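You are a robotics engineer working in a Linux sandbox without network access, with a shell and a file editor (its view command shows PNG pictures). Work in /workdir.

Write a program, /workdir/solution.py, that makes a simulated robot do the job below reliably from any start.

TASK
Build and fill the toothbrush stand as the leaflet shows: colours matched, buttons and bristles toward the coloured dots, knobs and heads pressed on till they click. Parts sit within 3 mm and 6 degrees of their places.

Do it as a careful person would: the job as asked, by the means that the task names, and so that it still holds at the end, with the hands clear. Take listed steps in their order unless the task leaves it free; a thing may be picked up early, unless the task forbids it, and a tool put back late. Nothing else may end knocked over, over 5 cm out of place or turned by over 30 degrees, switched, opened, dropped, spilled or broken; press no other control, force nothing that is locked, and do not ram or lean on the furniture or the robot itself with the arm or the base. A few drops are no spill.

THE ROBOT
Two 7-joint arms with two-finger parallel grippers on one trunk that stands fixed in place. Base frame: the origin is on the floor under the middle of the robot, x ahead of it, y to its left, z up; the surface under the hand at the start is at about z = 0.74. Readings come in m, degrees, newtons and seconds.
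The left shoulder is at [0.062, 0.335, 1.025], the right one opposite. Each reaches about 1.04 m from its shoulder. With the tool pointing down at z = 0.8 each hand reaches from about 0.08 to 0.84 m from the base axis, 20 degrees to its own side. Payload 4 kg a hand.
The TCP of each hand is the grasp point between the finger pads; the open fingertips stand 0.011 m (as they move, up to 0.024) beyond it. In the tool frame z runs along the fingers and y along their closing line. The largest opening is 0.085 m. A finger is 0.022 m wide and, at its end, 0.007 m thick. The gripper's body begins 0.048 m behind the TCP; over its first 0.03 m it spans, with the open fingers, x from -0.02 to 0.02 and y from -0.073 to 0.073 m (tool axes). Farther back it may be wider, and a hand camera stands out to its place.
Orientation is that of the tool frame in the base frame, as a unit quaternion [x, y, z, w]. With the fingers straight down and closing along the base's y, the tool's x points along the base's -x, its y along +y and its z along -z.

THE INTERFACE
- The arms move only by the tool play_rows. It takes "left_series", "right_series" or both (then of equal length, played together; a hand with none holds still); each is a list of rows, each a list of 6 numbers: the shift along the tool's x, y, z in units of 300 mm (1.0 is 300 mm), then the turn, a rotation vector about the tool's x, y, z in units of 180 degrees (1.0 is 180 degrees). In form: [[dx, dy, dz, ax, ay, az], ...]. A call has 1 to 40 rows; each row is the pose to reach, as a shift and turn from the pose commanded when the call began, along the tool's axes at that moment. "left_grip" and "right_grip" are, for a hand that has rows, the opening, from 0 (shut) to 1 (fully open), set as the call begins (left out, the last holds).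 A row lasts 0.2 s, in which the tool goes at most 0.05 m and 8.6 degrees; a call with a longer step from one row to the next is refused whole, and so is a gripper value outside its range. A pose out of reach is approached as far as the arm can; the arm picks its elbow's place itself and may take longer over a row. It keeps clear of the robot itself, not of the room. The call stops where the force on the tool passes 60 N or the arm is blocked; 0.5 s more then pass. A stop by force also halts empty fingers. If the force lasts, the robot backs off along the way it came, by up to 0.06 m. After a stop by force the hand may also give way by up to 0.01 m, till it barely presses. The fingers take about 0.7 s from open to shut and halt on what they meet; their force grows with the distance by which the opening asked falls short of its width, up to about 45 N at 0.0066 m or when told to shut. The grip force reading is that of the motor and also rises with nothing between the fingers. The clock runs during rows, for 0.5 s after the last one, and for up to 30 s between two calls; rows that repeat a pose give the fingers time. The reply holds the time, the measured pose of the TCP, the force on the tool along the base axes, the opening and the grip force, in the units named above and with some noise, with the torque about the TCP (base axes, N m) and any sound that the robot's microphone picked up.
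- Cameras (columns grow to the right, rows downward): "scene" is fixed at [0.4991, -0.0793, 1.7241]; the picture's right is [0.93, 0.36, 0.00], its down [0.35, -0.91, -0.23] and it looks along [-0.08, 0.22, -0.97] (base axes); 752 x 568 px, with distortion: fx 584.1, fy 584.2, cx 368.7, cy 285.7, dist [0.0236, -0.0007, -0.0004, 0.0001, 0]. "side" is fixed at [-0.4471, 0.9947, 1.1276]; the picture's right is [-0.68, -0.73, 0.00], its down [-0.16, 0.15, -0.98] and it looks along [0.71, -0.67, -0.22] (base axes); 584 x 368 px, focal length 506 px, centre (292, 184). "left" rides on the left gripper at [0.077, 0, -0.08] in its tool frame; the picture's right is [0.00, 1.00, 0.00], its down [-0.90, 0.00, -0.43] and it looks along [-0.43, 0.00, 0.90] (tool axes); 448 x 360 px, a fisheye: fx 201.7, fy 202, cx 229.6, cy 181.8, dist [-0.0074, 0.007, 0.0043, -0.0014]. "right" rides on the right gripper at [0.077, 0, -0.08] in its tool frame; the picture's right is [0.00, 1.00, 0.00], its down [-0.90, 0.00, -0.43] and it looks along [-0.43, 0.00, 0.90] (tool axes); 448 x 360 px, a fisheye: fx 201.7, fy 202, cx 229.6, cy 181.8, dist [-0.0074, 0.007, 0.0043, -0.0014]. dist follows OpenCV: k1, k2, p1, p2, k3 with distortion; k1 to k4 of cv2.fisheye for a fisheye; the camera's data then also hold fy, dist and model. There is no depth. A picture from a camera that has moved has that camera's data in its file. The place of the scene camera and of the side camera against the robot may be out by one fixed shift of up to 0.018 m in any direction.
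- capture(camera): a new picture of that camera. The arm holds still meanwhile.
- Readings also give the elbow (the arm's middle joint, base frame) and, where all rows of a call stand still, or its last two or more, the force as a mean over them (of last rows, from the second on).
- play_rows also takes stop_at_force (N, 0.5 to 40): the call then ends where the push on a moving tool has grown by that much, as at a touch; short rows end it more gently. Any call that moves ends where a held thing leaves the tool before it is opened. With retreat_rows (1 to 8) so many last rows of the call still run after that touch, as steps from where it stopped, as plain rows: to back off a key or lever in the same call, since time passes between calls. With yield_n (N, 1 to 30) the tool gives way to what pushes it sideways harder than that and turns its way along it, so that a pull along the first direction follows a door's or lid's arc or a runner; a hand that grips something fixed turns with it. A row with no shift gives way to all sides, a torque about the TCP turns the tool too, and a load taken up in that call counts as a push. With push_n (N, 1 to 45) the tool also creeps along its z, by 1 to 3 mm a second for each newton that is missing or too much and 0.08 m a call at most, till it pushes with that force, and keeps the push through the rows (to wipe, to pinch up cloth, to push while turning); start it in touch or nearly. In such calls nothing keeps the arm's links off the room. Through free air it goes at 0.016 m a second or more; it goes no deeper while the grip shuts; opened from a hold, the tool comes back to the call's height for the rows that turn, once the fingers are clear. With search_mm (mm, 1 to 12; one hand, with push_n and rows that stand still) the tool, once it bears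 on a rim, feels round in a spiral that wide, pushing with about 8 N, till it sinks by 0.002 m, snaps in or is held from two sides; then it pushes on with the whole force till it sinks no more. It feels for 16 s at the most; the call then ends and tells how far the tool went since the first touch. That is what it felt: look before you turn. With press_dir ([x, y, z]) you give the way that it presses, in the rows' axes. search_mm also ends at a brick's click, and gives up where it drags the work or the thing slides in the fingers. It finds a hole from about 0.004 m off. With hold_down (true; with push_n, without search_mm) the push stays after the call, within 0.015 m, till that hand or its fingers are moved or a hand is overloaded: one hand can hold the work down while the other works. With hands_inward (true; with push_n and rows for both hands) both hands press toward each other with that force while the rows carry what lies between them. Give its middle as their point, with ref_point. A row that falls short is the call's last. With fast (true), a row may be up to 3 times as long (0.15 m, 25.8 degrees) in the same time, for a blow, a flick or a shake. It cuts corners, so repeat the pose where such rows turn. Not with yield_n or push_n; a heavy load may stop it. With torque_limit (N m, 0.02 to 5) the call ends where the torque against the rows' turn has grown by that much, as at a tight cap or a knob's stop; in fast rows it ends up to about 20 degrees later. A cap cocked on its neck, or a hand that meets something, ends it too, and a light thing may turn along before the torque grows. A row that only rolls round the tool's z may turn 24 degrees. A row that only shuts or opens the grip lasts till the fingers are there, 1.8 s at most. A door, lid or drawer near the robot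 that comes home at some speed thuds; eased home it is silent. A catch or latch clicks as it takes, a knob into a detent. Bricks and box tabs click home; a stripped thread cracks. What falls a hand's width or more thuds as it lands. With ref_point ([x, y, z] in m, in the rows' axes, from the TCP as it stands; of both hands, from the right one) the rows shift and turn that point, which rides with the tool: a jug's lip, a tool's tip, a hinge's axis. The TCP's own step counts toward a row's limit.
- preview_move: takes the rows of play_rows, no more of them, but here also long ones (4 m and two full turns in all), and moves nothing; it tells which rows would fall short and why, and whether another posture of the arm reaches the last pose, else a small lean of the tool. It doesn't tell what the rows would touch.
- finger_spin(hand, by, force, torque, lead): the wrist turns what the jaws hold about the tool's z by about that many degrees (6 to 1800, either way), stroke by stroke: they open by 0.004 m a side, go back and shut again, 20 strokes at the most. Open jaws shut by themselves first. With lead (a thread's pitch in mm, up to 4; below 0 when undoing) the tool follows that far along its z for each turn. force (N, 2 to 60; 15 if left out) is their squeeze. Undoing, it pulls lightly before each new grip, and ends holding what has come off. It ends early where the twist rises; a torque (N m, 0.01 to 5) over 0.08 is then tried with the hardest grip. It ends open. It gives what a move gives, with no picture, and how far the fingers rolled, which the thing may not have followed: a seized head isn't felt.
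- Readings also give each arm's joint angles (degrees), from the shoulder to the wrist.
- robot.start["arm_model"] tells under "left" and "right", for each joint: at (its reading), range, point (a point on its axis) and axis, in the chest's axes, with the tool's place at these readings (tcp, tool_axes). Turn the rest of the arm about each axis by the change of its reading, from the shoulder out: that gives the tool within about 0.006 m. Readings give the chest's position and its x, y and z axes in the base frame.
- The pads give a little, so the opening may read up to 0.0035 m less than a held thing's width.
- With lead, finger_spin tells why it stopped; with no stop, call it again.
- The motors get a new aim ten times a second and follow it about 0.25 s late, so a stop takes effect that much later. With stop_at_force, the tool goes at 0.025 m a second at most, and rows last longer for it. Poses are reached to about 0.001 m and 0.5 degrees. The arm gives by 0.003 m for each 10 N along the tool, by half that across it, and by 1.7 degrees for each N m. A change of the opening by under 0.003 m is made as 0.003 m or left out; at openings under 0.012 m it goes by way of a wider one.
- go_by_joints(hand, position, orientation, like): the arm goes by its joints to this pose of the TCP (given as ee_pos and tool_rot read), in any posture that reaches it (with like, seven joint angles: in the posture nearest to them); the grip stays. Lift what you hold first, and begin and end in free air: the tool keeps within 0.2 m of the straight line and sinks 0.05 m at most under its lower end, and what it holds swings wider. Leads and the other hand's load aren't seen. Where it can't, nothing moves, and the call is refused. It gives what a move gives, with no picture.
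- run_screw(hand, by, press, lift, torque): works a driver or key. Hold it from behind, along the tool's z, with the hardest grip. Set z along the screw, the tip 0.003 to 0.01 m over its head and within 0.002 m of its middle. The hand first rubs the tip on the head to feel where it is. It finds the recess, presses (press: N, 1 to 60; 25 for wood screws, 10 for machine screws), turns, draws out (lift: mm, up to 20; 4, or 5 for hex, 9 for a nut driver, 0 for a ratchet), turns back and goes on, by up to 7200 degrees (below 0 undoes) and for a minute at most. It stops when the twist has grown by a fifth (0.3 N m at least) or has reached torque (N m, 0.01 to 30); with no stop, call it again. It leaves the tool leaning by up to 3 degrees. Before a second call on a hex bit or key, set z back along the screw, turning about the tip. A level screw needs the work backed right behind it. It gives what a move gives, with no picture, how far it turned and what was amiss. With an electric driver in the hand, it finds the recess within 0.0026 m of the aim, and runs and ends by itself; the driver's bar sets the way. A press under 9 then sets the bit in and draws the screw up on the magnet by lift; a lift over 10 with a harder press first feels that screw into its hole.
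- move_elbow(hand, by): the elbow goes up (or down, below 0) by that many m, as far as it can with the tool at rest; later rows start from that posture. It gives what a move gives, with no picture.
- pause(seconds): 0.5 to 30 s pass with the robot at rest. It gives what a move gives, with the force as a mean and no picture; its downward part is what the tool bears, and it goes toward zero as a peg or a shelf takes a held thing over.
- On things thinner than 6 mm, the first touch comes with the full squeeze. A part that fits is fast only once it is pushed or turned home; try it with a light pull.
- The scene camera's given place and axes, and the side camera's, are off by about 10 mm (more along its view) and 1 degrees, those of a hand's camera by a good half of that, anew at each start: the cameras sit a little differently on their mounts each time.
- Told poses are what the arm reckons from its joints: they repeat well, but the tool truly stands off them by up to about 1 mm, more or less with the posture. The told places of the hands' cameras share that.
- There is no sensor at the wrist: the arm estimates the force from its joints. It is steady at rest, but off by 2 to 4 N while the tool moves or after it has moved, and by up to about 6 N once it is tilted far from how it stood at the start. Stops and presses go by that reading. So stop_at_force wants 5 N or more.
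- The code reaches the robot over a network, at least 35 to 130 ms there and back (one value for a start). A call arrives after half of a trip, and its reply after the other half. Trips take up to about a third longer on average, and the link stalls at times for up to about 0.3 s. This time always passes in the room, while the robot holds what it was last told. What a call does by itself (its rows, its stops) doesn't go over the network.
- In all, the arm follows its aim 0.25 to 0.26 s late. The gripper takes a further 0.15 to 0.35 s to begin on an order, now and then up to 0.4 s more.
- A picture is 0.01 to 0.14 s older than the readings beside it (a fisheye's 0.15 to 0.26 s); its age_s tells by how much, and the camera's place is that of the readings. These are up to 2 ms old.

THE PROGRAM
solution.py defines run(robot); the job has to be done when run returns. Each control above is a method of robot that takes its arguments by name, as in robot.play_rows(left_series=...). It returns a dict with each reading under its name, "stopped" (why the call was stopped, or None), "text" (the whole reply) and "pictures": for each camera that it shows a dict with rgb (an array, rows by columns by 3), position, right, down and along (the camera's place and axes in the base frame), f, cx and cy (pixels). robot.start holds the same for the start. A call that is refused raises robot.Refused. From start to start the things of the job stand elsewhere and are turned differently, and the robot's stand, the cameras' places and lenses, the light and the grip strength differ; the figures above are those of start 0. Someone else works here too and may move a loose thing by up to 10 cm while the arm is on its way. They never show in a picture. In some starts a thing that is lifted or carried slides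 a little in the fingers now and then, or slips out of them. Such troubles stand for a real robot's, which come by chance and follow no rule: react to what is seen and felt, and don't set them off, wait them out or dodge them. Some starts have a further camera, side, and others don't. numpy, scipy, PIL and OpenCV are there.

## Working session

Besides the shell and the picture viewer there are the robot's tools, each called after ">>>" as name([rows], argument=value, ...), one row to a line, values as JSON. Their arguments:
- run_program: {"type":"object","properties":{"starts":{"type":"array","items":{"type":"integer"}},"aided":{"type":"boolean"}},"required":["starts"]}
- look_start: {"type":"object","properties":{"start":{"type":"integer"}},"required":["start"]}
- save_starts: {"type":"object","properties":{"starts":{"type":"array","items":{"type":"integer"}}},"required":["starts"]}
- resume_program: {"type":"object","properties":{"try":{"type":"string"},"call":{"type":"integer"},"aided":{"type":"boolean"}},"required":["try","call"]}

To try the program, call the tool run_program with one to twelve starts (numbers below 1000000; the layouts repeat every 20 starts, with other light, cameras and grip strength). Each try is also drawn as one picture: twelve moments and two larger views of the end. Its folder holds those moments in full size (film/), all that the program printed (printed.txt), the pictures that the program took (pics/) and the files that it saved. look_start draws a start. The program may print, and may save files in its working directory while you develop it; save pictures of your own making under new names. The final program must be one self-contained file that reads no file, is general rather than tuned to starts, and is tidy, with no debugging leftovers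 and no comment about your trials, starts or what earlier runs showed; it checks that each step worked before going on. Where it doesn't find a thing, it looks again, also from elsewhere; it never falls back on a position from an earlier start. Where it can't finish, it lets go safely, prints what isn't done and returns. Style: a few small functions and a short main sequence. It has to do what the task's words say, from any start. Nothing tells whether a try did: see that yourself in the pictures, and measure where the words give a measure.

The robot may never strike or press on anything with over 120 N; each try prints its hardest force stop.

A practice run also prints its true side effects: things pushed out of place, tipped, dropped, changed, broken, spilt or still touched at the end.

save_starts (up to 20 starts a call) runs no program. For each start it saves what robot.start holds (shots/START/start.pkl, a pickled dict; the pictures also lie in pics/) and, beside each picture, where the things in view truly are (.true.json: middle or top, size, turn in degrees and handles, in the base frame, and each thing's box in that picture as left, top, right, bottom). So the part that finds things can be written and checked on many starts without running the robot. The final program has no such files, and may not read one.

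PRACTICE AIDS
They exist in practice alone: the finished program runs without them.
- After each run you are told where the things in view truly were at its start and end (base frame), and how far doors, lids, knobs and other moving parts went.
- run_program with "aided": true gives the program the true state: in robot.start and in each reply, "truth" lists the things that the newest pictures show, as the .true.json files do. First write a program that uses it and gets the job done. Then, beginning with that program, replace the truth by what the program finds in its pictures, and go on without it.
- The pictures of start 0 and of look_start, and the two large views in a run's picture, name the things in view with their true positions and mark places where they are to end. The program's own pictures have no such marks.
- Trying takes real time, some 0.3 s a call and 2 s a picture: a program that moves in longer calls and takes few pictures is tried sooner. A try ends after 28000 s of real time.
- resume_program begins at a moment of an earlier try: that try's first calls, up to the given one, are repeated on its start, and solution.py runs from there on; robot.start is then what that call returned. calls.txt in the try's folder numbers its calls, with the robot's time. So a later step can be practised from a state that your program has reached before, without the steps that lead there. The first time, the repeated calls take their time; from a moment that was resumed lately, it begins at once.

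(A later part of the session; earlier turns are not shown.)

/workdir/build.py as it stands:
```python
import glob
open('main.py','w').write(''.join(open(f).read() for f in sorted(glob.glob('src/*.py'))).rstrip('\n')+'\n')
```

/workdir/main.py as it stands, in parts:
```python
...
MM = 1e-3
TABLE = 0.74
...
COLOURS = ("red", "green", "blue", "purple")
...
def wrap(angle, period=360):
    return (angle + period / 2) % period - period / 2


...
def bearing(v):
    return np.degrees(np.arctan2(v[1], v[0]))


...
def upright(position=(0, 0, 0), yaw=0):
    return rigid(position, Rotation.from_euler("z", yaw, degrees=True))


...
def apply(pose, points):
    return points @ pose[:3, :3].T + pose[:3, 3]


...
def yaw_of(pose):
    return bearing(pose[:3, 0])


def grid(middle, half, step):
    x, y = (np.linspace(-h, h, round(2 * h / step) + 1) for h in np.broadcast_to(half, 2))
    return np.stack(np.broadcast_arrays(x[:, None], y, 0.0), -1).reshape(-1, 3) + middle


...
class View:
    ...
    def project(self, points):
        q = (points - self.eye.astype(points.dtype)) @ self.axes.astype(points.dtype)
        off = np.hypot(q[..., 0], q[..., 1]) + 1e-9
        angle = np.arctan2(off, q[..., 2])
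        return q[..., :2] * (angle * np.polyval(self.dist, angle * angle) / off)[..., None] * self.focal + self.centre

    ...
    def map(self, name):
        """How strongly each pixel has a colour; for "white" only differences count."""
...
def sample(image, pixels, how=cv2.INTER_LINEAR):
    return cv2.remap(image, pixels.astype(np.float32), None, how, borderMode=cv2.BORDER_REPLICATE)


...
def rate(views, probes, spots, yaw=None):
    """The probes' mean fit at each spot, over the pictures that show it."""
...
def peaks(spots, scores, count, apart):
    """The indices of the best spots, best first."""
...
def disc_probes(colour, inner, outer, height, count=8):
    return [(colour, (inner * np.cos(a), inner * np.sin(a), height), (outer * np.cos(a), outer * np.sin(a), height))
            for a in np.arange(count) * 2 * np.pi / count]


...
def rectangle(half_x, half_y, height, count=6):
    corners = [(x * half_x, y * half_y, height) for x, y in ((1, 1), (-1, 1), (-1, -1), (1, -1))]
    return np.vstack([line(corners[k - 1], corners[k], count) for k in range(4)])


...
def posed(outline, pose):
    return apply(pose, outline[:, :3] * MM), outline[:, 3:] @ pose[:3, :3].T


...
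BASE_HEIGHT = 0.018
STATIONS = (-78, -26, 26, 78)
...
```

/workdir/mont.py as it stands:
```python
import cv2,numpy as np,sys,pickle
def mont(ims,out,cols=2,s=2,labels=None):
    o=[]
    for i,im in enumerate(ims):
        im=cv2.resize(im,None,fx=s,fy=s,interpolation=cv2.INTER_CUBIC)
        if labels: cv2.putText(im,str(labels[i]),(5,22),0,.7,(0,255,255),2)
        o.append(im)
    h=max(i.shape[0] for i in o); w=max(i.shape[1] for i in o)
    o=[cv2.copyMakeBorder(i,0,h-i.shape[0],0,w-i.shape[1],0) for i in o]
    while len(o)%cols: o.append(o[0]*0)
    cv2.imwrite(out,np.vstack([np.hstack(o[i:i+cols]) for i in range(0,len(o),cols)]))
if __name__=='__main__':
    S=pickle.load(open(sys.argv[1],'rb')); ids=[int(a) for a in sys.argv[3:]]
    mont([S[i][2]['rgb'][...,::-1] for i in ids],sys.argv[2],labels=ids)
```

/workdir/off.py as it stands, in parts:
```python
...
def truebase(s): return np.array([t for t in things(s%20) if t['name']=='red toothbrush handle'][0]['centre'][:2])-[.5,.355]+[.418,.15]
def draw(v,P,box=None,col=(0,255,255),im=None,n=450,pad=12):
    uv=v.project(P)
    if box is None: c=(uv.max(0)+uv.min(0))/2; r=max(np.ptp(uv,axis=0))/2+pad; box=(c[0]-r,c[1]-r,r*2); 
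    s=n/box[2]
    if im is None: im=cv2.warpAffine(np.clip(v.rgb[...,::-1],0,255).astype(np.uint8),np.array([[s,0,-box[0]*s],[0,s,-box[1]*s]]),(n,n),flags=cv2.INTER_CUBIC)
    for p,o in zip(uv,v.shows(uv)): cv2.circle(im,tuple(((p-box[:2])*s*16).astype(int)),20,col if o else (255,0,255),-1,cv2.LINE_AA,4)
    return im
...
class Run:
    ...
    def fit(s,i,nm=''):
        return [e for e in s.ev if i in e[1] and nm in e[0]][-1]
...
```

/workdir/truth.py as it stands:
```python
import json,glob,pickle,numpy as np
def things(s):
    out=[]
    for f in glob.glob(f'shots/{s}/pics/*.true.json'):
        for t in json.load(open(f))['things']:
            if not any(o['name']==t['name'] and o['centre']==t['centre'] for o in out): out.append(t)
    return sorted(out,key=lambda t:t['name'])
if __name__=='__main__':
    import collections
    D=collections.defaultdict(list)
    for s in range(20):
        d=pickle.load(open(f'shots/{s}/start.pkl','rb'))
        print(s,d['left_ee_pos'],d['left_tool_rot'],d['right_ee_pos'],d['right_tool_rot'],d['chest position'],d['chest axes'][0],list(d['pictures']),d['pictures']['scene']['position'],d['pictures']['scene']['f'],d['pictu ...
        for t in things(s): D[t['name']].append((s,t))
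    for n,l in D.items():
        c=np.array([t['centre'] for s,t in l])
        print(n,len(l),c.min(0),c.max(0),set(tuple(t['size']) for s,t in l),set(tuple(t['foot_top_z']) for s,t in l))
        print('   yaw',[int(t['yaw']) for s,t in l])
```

View /workdir/v/a.png

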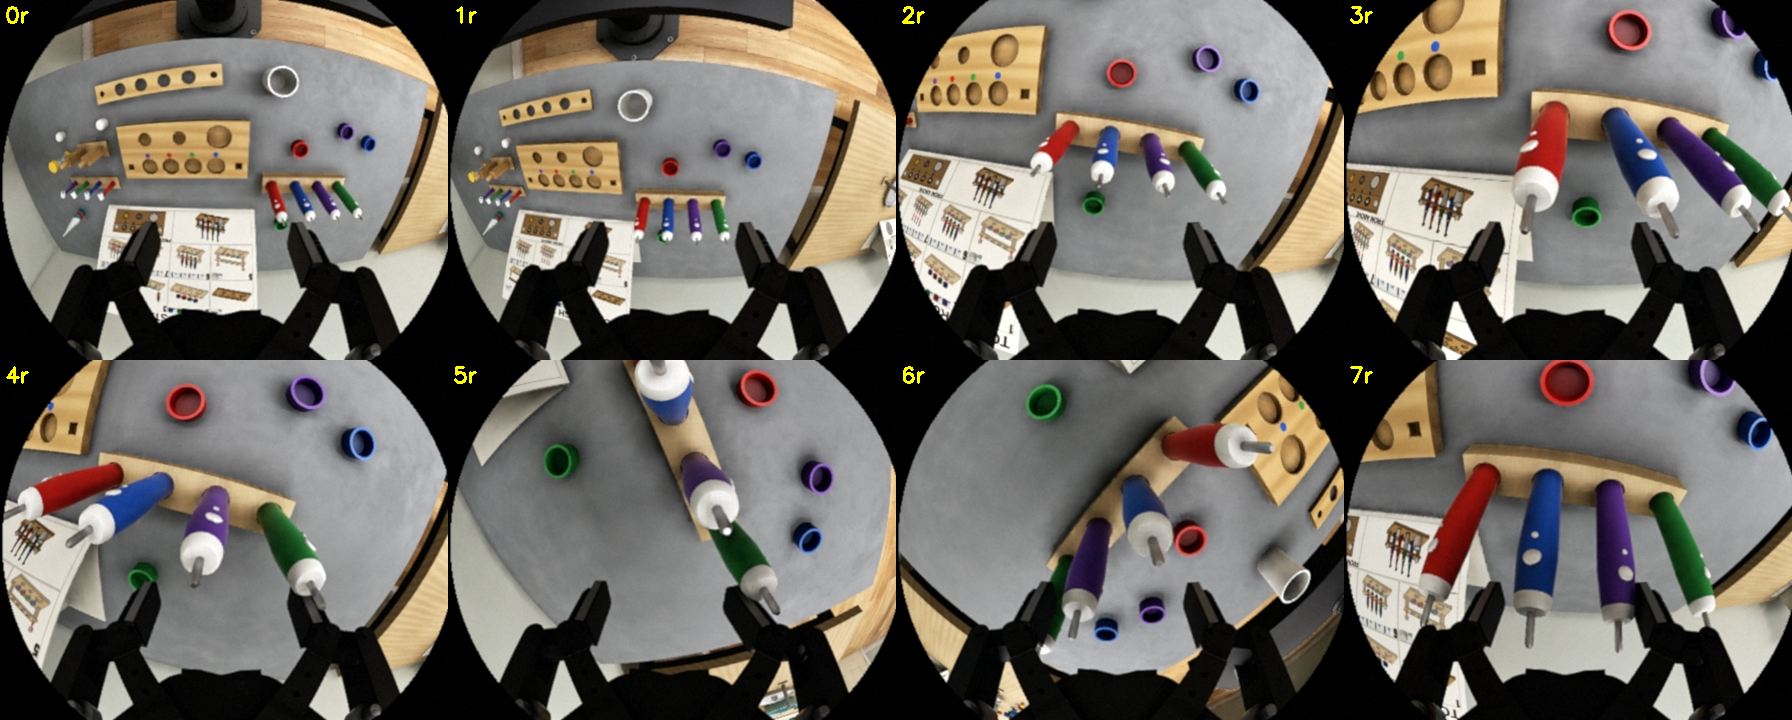

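```bash
cd /workdir && ./lg 021_start14 168 199 all | grep -v "fit\|view" | cut -c1-150 | awk 'NR<16 || NR>24'; ./lg 021_start14 199 213 all | grep -v "fit\|view"| cut -c1-150; ./lg 021_start14 288 298 all | grep -v "fit\|view"| cut -c1-150; python off.py 021_start14 45 46 47 48 46r 48r 49r
```

```text
 168 241 l go_b [ 379.4 399.9 1100.2] F [0.8 0.4 0.5] w56.3 g0 q347 [ 1. 95. 122.] 
 169 243 r play {'right_grip': 0.4} [ 380. -400.2 1100. ] F [-0.8 1.4 0.6] w33.7 g0 q347 [ -2. 94. 122.] 
 170 246 r play [ 453.7 -209.8 899.5] F [1.6 2.8 0.9] w33.7 g0 q347 [ -9. 106. 68.] 
 172 248 plan post 2.8 right grip [-88. -0.] turn 0
 173 249 r play [ 453.6 -209.6 899.6] F [1.3 2. 1.1] w33.7 g0 q347 [-10. 106. 69.] 
 174 253 r play {'stop_at_force': 7} [ 453.6 -209.2 820.8] F [ 0.7 2.9 -0.1] w33.7 g0 q347 [ -8. 111. 67.] 
 174 253 gap -0.2
 177 255 r play {'right_grip': 0.0} [ 453.9 -209.1 821.3] F [0.6 2.8 0. ] w22.0 g41 q347 [ -8. 111. 67.] 
 178 259 r play [478.9 -39.9 945.4] F [1.3 0.6 1.5] w22.0 g41 q347 [-1. 82. 11.] 
 179 262 r play [503.9 129.5 863.2] F [0.2 1.4 0. ] w22.0 g41 q347 [ 8. 55. -42.] 
 181 263 inhand [ 0.2 -0.3 -0.7] [-0.3 0.3 0. ]
 182 264 r play [501.8 126. 842.1] F [ 0.7 1.3 -1.3] w22.0 g41 q347 [ 8. 57. -41.] 
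 183 266 r play {'stop_at_force': 7} [501.7 126. 837.2] F [ 0.7 1.3 -0.9] w22.0 g41 q347 [ 8. 57. -41.] ['stopped in row 6 (right hand): TOUCH']
 183 266 gap 16.3
 184 267 r play [501.7 125.9 841.3] F [ 1.6 1.8 -1.8] w22.0 g41 q347 [ 8. 57. -41.] 
 191 276 r play {'stop_at_force': 7} [503.1 126.8 834.6] F [ 1.9 2.3 -0.1] w22.0 g40 q347 [ 8. 58. -41.] ['stopped in row 6 (right hand): TOUCH']
 191 276 gap 13.7
 192 277 r play [501.2 125.6 838.8] F [ 0. 0.5 -0.9] w22.0 g41 q347 [ 8. 57. -41.] 
 193 278 r play {'stop_at_force': 7} [501.5 125.7 837.1] F [0.4 0.5 0. ] w22.0 g41 q347 [ 8. 57. -41.] ['stopped in row 5 (right hand): TOUCH']
 193 278 gap 16.2
 194 279 r play [501.4 127.5 841.5] F [ 1.2 0.5 -0.8] w22.0 g41 q347 [ 8. 57. -42.] 
 195 282 r play {'stop_at_force': 7} [502.6 127.2 825.2] F [2.1 1. 1. ] w22.0 g40 q347 [ 8. 58. -42.] ['stopped in row 9 (right hand): TOUCH']
 195 282 gap 4.3
 196 283 r play {'right_grip': 0.4} [501.7 126.5 824.8] F [ 1.1 1.6 -0.3] w33.7 g0 q347 [ 8. 58. -41.] 
 197 284 r play [502.9 126.7 948.2] F [ 1.3 1. -0.6] w33.7 g0 q347 [ 8. 46. -42.] 
 199 285 ===== post [ 453.8 -270.8 745.4][88. 0. 0.]
 199 285 plan post 2.5 right grip [-92. -0.] turn 0
 199 285 ===== post [ 453.8 -270.8 745.4][88. 0. 0.]
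 199 285 plan post 2.5 right grip [-92. -0.] turn 0
 200 286 r play {'right_grip': 0.4} [502.8 126.8 948. ] F [ 1.4 1. -0.5] w33.7 g0 q347 [ 8. 46. -42.] 
 201 290 r play [ 452.7 -269.7 901.2] F [ 0. 0.9 -0.2] w33.7 g0 q347 [-13. 108. 72.] 
 203 291 plan post 2.5 right grip [-86. -0.] turn 0
 204 293 r play [ 452.4 -271.1 901.4] F [ 0.5 1.6 -0.4] w33.7 g0 q347 [-14. 108. 78.] 
 205 296 r play {'stop_at_force': 7} [ 452.6 -270.9 821.4] F [0.4 0.3 0.5] w33.7 g0 q347 [-11. 113. 76.] 
 205 296 gap -0.0
 208 299 r play {'right_grip': 0.0} [ 453.3 -270.7 822.1] F [2.5 0.6 0.6] w22.0 g41 q347 [-11. 114. 76.] 
 209 302 r play [ 475.7 -204.1 946. ] F [ 0.3 0.8 -0.9] w22.0 g41 q347 [-6. 97. 31.] 
 210 304 r play [ 500.6 -129.2 864.1] F [-0.2 1.5 0.2] w22.0 g40 q347 [ 4. 94. -20.] 
 212 306 inhand [-0.4 -0.4 0.1] [-0.4 2. 0.1]
 213 307 r play [ 501.9 -128.6 843. ] F [0.7 1.4 0. ] w22.0 g41 q347 [ 3. 93. -19.] 
 288 394 r play {'stop_at_force': 7} [ 501.2 -128.8 837.7] F [ 0.8 -0.5 -0.9] w22.0 g41 q347 [ 3. 95. -21.] ['stopped in row 5 (right hand): TOUCH']
 288 394 gap 16.2
 289 394 r play [ 502.6 -128.9 842.4] F [ 0.8 -1. -1.5] w22.0 g40 q347 [ 3. 95. -21.] 
 290 396 r play {'stop_at_force': 7} [ 503.8 -128.9 836.1] F [ 1.6 0.4 -0.7] w22.0 g41 q347 [ 3. 95. -21.] ['stopped in row 6 (right hand): TOUCH']
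 290 396 gap 14.6
 291 397 r play [ 503. -128.7 839.9] F [ 0.6 0.2 -1. ] w22.0 g41 q347 [ 3. 94. -21.] 
 292 398 r play {'stop_at_force': 7} [ 502.7 -129.1 837.5] F [ 1.2 0.2 -0.6] w22.0 g40 q347 [ 3. 94. -21.] ['stopped in row 4 (right hand): TOUCH']
 292 398 gap 16.0
 293 399 r play [ 502.7 -128.6 840.7] F [ 1.9 1. -1.3] w22.0 g41 q347 [ 3. 94. -21.] 
 294 402 r play {'stop_at_force': 7} [ 504.3 -128.3 826. ] F [ 2.3 -0.6 0.2] w22.0 g41 q347 [ 3. 95. -21.] ['stopped in row 8 (right hand): TOUCH']
 294 402 gap 4.5
 295 403 r play {'right_grip': 0.4} [ 503.5 -127.4 825.8] F [ 1.1 0.1 -0.5] w33.7 g0 q347 [ 3. 95. -21.] 
 296 404 r play [ 503.8 -128.1 900.6] F [0. 1.5 0.5] w33.7 g0 q347 [ 3. 91. -21.] 
 298 405 ===== rail [292.1 40. 741.2][ 8.8 -0. 0. ]
 298 405 plan rail 2.5 right grip [-81. 0.] turn 0
```

View /workdir/v/a.png

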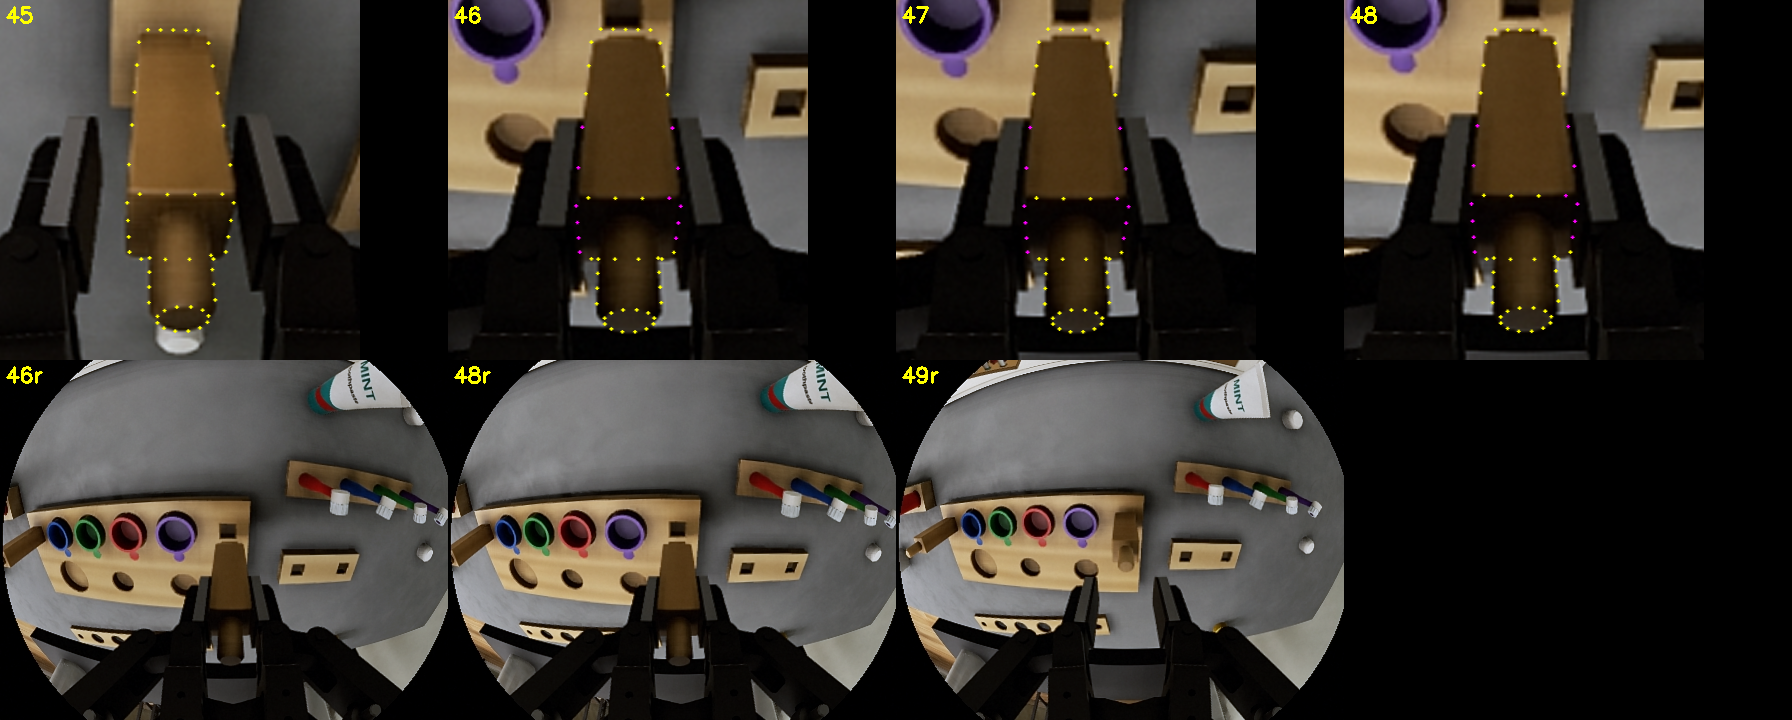

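```bash
cd /workdir && cat > t29.py <<'E'
from off import *
import sys,collections,glob
D=collections.defaultdict(list)
for name in ['020_start%d'%s for s in (1,4,5,6,7,8)]+['021_start%d'%s for s in (10,11,12,13,14)]:
    r=Run(name); s=int(name.split('start')[1]); tb=truebase(s)
    print(name,[(k,(B[:3,3]-np.r_[tb,.758])*1e3,round(yaw_of(B),2)) for k,B in r.d['bases'].items()])
    for e in r.ev:
        if e[5]=='follow_base':
            v=r.v(e[1][0]); cups=[t for t in v.truth if 'cup' in t['name'] and abs(t['centre'][2]-.759)<.002] if v.truth else []
            if len(cups)<3: continue
            off=np.mean([np.array(t['centre'][:2])-min((apply(e[3],np.array([36,y,0])*MM)[:2] for y in STATIONS),key=lambda q:norm(q-t['centre'][:2])) for t in cups],0)
            yaw=wrap(yaw_of(v.hand)+180); D[r.d['views'][v.id][0],int(round(yaw/90))%4*90].append(-off*1e3)
for k in sorted(D): a=np.array(D[k]); print(k,len(a),a.mean(0),a.std(0))
r=Run('021_start14'); ims=[]
for i in (48,47):
    v=r.v(i); B=r.fit(i,'marks')[3]; P=posed(rectangle(7.5,7.5,0)+[36,-128,0,0,0,0],B)[0]; ims.append(draw(v,P,n=500,pad=16))
r=Run('020_start5')
for e in r.ev:
    if e[5]=='inhand' and 'post' in e[0]:
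        v=r.v(e[1][0]); B=r.fit(v.id,'marks')[3]; y=128*np.sign(e[3][1,3]-B[1,3]); P=posed(rectangle(7.5,7.5,0)+[36,y,0,0,0,0],B)[0]
        ims.append(draw(v,np.vstack([P,posed(np.vstack([rectangle(7,7,0),rectangle(10.5,10.5,10)]),e[3])[0]]),n=500,pad=6))
mont(ims,'v/a.png',cols=4,s=1)
E
python t29.py
```

```text
020_start1 [('left', array([-1.11, -0.  ,  0.34]), np.float64(0.1)), ('right', array([-1.06,  0.61,  0.41]), np.float64(-0.03))]
020_start4 [('left', array([-0.86, -0.57, -0.4 ]), np.float64(0.13)), ('right', array([-1.79, -0.05,  0.43]), np.float64(0.09))]
020_start5 [('left', array([0.22, 0.43, 1.75]), np.float64(0.05)), ('right', array([-0.01, -0.21,  1.25]), np.float64(0.02))]
020_start6 [('left', array([-0.01,  1.1 ,  0.53]), np.float64(0.04)), ('right', array([-0.33,  0.19,  1.36]), np.float64(0.04))]
020_start7 [('left', array([-0.52,  0.  ,  0.38]), np.float64(0.03)), ('right', array([-1.32,  0.49,  1.28]), np.float64(0.05))]
020_start8 [('left', array([-1.07,  1.4 ,  0.44]), np.float64(0.13)), ('right', array([-0.81,  0.08,  1.26]), np.float64(-0.17))]
021_start10 [('left', array([-0.11, -0.14,  0.86]), np.float64(0.12)), ('right', array([-0.36,  0.21,  1.17]), np.float64(0.05))]
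021_start11 [('left', array([0.03, 0.24, 0.86]), np.float64(-0.03)), ('right', array([-0.33, -0.41,  0.7 ]), np.float64(-0.18))]
021_start12 [('left', array([-0.04, -0.44,  1.24]), np.float64(0.03)), ('right', array([-0.56,  0.33,  1.65]), np.float64(0.11))]
021_start13 [('left', array([-0.03,  0.51, -0.5 ]), np.float64(-0.11)), ('right', array([-0.65,  0.39,  0.2 ]), np.float64(0.06))]
021_start14 [('left', array([-0.62,  0.52,  0.7 ]), np.float64(0.09)), ('right', array([-1.5 , -0.75,  1.52]), np.float64(-0.1))]
('left', 0) 98 [-0.43  0.01] [0.56 0.62]
('left', 90) 5 [-0.08 -0.26] [0.53 0.74]
('left', 180) 10 [-0.06 -0.05] [0.56 0.44]
('left', 270) 31 [-0.24  0.22] [0.51 0.81]
('right', 0) 60 [-0.99 -0.6 ] [0.53 0.6 ]
('right', 90) 7 [-0.93  0.04] [0.29 0.39]
('right', 180) 107 [-0.37 -0.19] [0.86 0.63]
('right', 270) 29 [-0.59 -0.07] [0.7  0.36]
```

View /workdir/v/a.png

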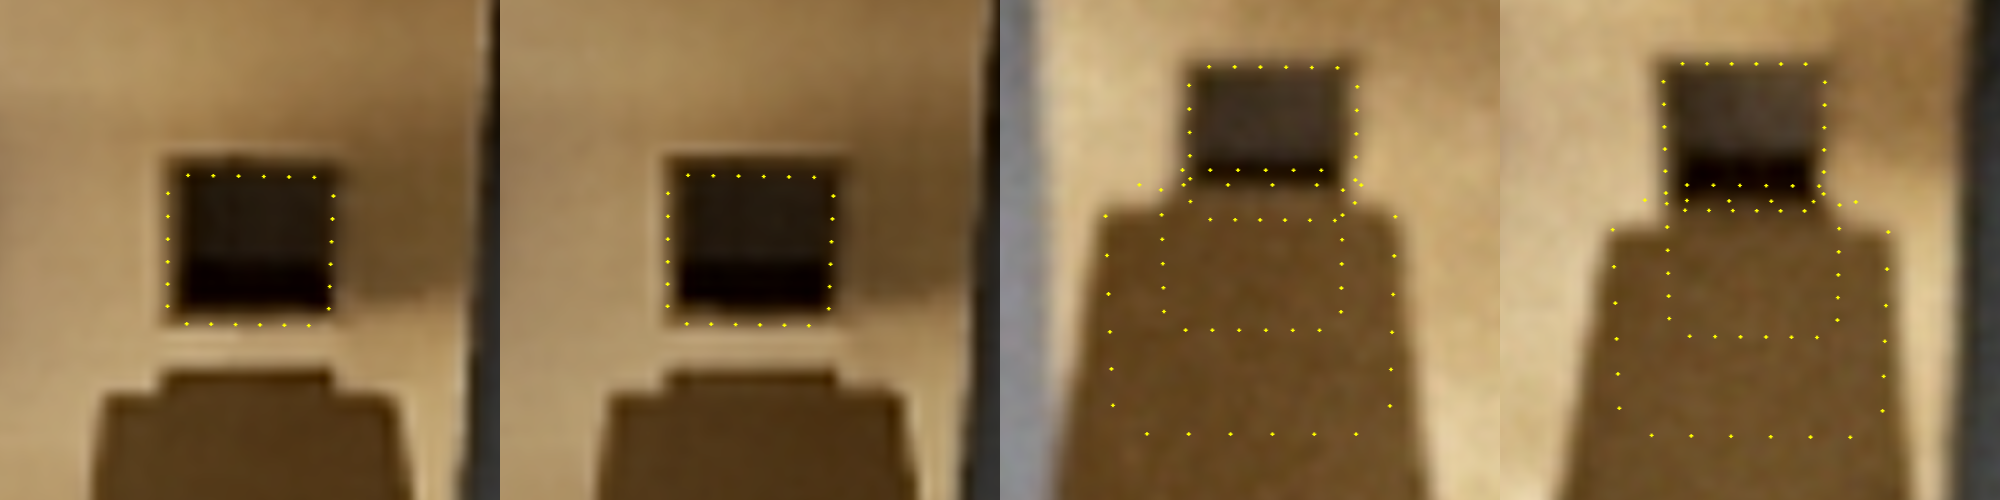

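```bash
cd /workdir && cat > t30.py <<'E'
from off import *
import sys
ims=[]
for name in ['020_start%d'%s for s in (1,4,5,6,7,8)]+['021_start%d'%s for s in (10,11,12,13,14)]:
    r=Run(name); out=[]; last=-9
    for e in r.ev:
        if e[5]=='inhand' and 'post' in e[0]:
            i=e[1][0]
            if i==last+1: last=i; continue
            last=i; v=r.v(i); g=e[2]; eye=apply(inv(g),v.eye); g=g@upright(yaw=round(bearing(eye)/90)*90)
            o=[]
            for y in (0,-8.7,8.7):
                hs=np.arange(-8,24,.25); P=np.array([[(10.5,y+d,h) for d in (-.5,0,.5)] for h in hs])*MM
                pr=sample(v.rgb,v.project(apply(g,P)),cv2.INTER_CUBIC).mean(1); sl=norm(pr[8:]-pr[:-8],axis=1); o.append(hs[4:-4][sl.argmax()])
            hs=np.arange(74,90,.25); P=np.array([[(10.5,d,h) for d in (-5,0,5)] for h in hs])*MM
            pr=sample(v.rgb,v.project(apply(g,P)),cv2.INTER_CUBIC).mean(1); sl=norm(pr[4:]-pr[:-4],axis=1); o.append(hs[2:-2][sl.argmax()])
            out.append(o)
    print(name,np.array(out).tolist())
E
python t30.py; grep -h "fit take post" runs/021*/log.txt | sed 's/  */ /g' | cut -c1-130
```

```text
020_start1 [[6.75, 10.5, 10.75, 80.75], [10.75, 12.5, 12.75, 82.0]]
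020_start4 [[8.75, 12.5, 12.5, 82.5], [7.75, 2.5, 11.5, 82.5]]
020_start5 [[4.75, 8.5, 8.75, 79.75], [9.0, 14.0, 14.5, 82.0]]
020_start6 [[10.5, 13.5, 11.25, 83.25], [9.25, 12.25, 11.5, 81.75]]
020_start7 [[9.75, 13.75, 13.75, 81.75], [6.75, 10.0, 10.0, 80.5]]
020_start8 [[9.25, 12.75, 7.75, 81.5], [7.5, 12.25, 12.5, 81.25]]
021_start10 [[5.5, 10.75, 10.5, 81.25], [4.5, 9.75, 9.5, 80.75]]
021_start11 [[4.0, 8.0, 7.5, 78.0], [8.0, 13.0, 13.0, 81.75]]
021_start12 [[4.0, 12.0, 12.25, 81.5], [7.25, 11.5, 12.5, 80.75]]
021_start13 [[8.5, 13.25, 12.5, 81.75], [9.75, 13.0, 14.0, 82.25]]
021_start14 [[9.75, 13.25, 13.0, 82.75], [6.25, 13.5, 14.5, 83.25]]
 179 276 fit take post.outline [41] sup 0.72 d [ 0. -0.4 -0.1] [-0. 0. 0.6] -> [ 455.7 -270.6 745. ] 89.5
 206 315 fit take post.outline [45] sup 0.84 d [-0.3 0.2 -0.1] [-0. 0. 0.4] -> [ 455.3 -209.2 744.8] 89.3
 182 289 fit take post.outline [41] sup 0.75 d [ 0.6 0.8 -0.1] [ 0. 0. -0.1] -> [ 455. -209.3 744.6] 90.0
 201 317 fit take post.outline [45] sup 0.89 d [1. 0.2 0. ] [-0. 0. -0.2] -> [ 456.6 -271.1 744.9] -0.4
 179 257 fit take post.outline [41] sup 0.82 d [ 0. -0.8 0. ] [-0. -0. 0.1] -> [ 455. -209.9 745.1] 0.1
 204 294 fit take post.outline [45] sup 0.81 d [ 1.2 -0.2 0. ] [-0. -0. -0.1] -> [ 455.4 -270. 745.5] 89.5
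 178 247 fit take post.outline [41] sup 0.82 d [-0.3 -0.3 -0.1] [0. 0. 0.1] -> [ 405.7 -159.6 744.1] 0.2
 198 280 fit take post.outline [45] sup 0.82 d [-0.1 0.3 0. ] [-0. 0. -1.5] -> [ 405.4 -220.4 743.4] 0.9
 176 254 fit take post.outline [41] sup 0.79 d [-0.7 -0.2 -0. ] [ 0. 0. -0.3] -> [ 453.9 -209.6 745. ] 91.2
 207 298 fit take post.outline [45] sup 0.77 d [0.1 0.1 0. ] [-0. 0. -1.4] -> [ 453.7 -271. 745.4] 92.3
```

```bash
cd /workdir && cat > t31.py <<'E'
from off import *
r=Run('021_start15'); v=r.v(0)
spots=grid([.45,.05,TABLE+BASE_HEIGHT],(0.25,.35),.003)
wood=rate([v],disc_probes("wood",9,0,0,6),spots)
for c in COLOURS:
    col=rate([v],disc_probes(c,3,9,0),spots); sc=np.minimum(wood,col)
    print(c,[((spots[k,:2]*1e3).round().tolist(),round(wood[k],2),round(col[k],2)) for k in peaks(spots,sc,4,.015)])
P=apply(upright([.518,-.05,.758]),np.array([[8,y,0] for y in (-110,110)])*MM)
im=draw(v,P,n=700,pad=5); ims=[im]
for nm in ('wood','red'):
    rgb=v.rgb; v.rgb=np.repeat(v.map(nm)[...,None],3,2)*255; ims.append(draw(v,P,n=700,pad=5)); v.rgb=rgb
mont(ims,'v/a.png',cols=3,s=1)
E
python t31.py
```

```text
red [([529.0, -84.0], np.float64(0.94), np.float64(0.67)), ([601.0, -249.0], np.float64(0.56), np.float64(0.6)), ([598.0, 145.0], np.float64(0.47), np.float64(0.41)), ([625.0, -288.0], np.float64(0.32), np.float64(0.33))]
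green [([529.0, -30.0], np.float64(0.84), np.float64(0.49)), ([607.0, 313.0], np.float64(0.3), np.float64(0.28)), ([242.0, 27.0], np.float64(0.42), np.float64(0.15)), ([607.0, 334.0], np.float64(0.15), np.float64(0.17))]
blue [([529.0, 18.0], np.float64(0.9), np.float64(0.48)), ([601.0, 202.0], np.float64(0.37), np.float64(0.38)), ([607.0, -300.0], np.float64(0.25), np.float64(0.37)), ([631.0, 235.0], np.float64(0.23), np.float64(0.22))]
purple [([604.0, -297.0], np.float64(0.44), np.float64(0.36)), ([601.0, 262.0], np.float64(0.2), np.float64(0.28)), ([532.0, 21.0], np.float64(0.96), np.float64(0.2)), ([631.0, 298.0], np.float64(0.22), np.float64(0.2))]
```

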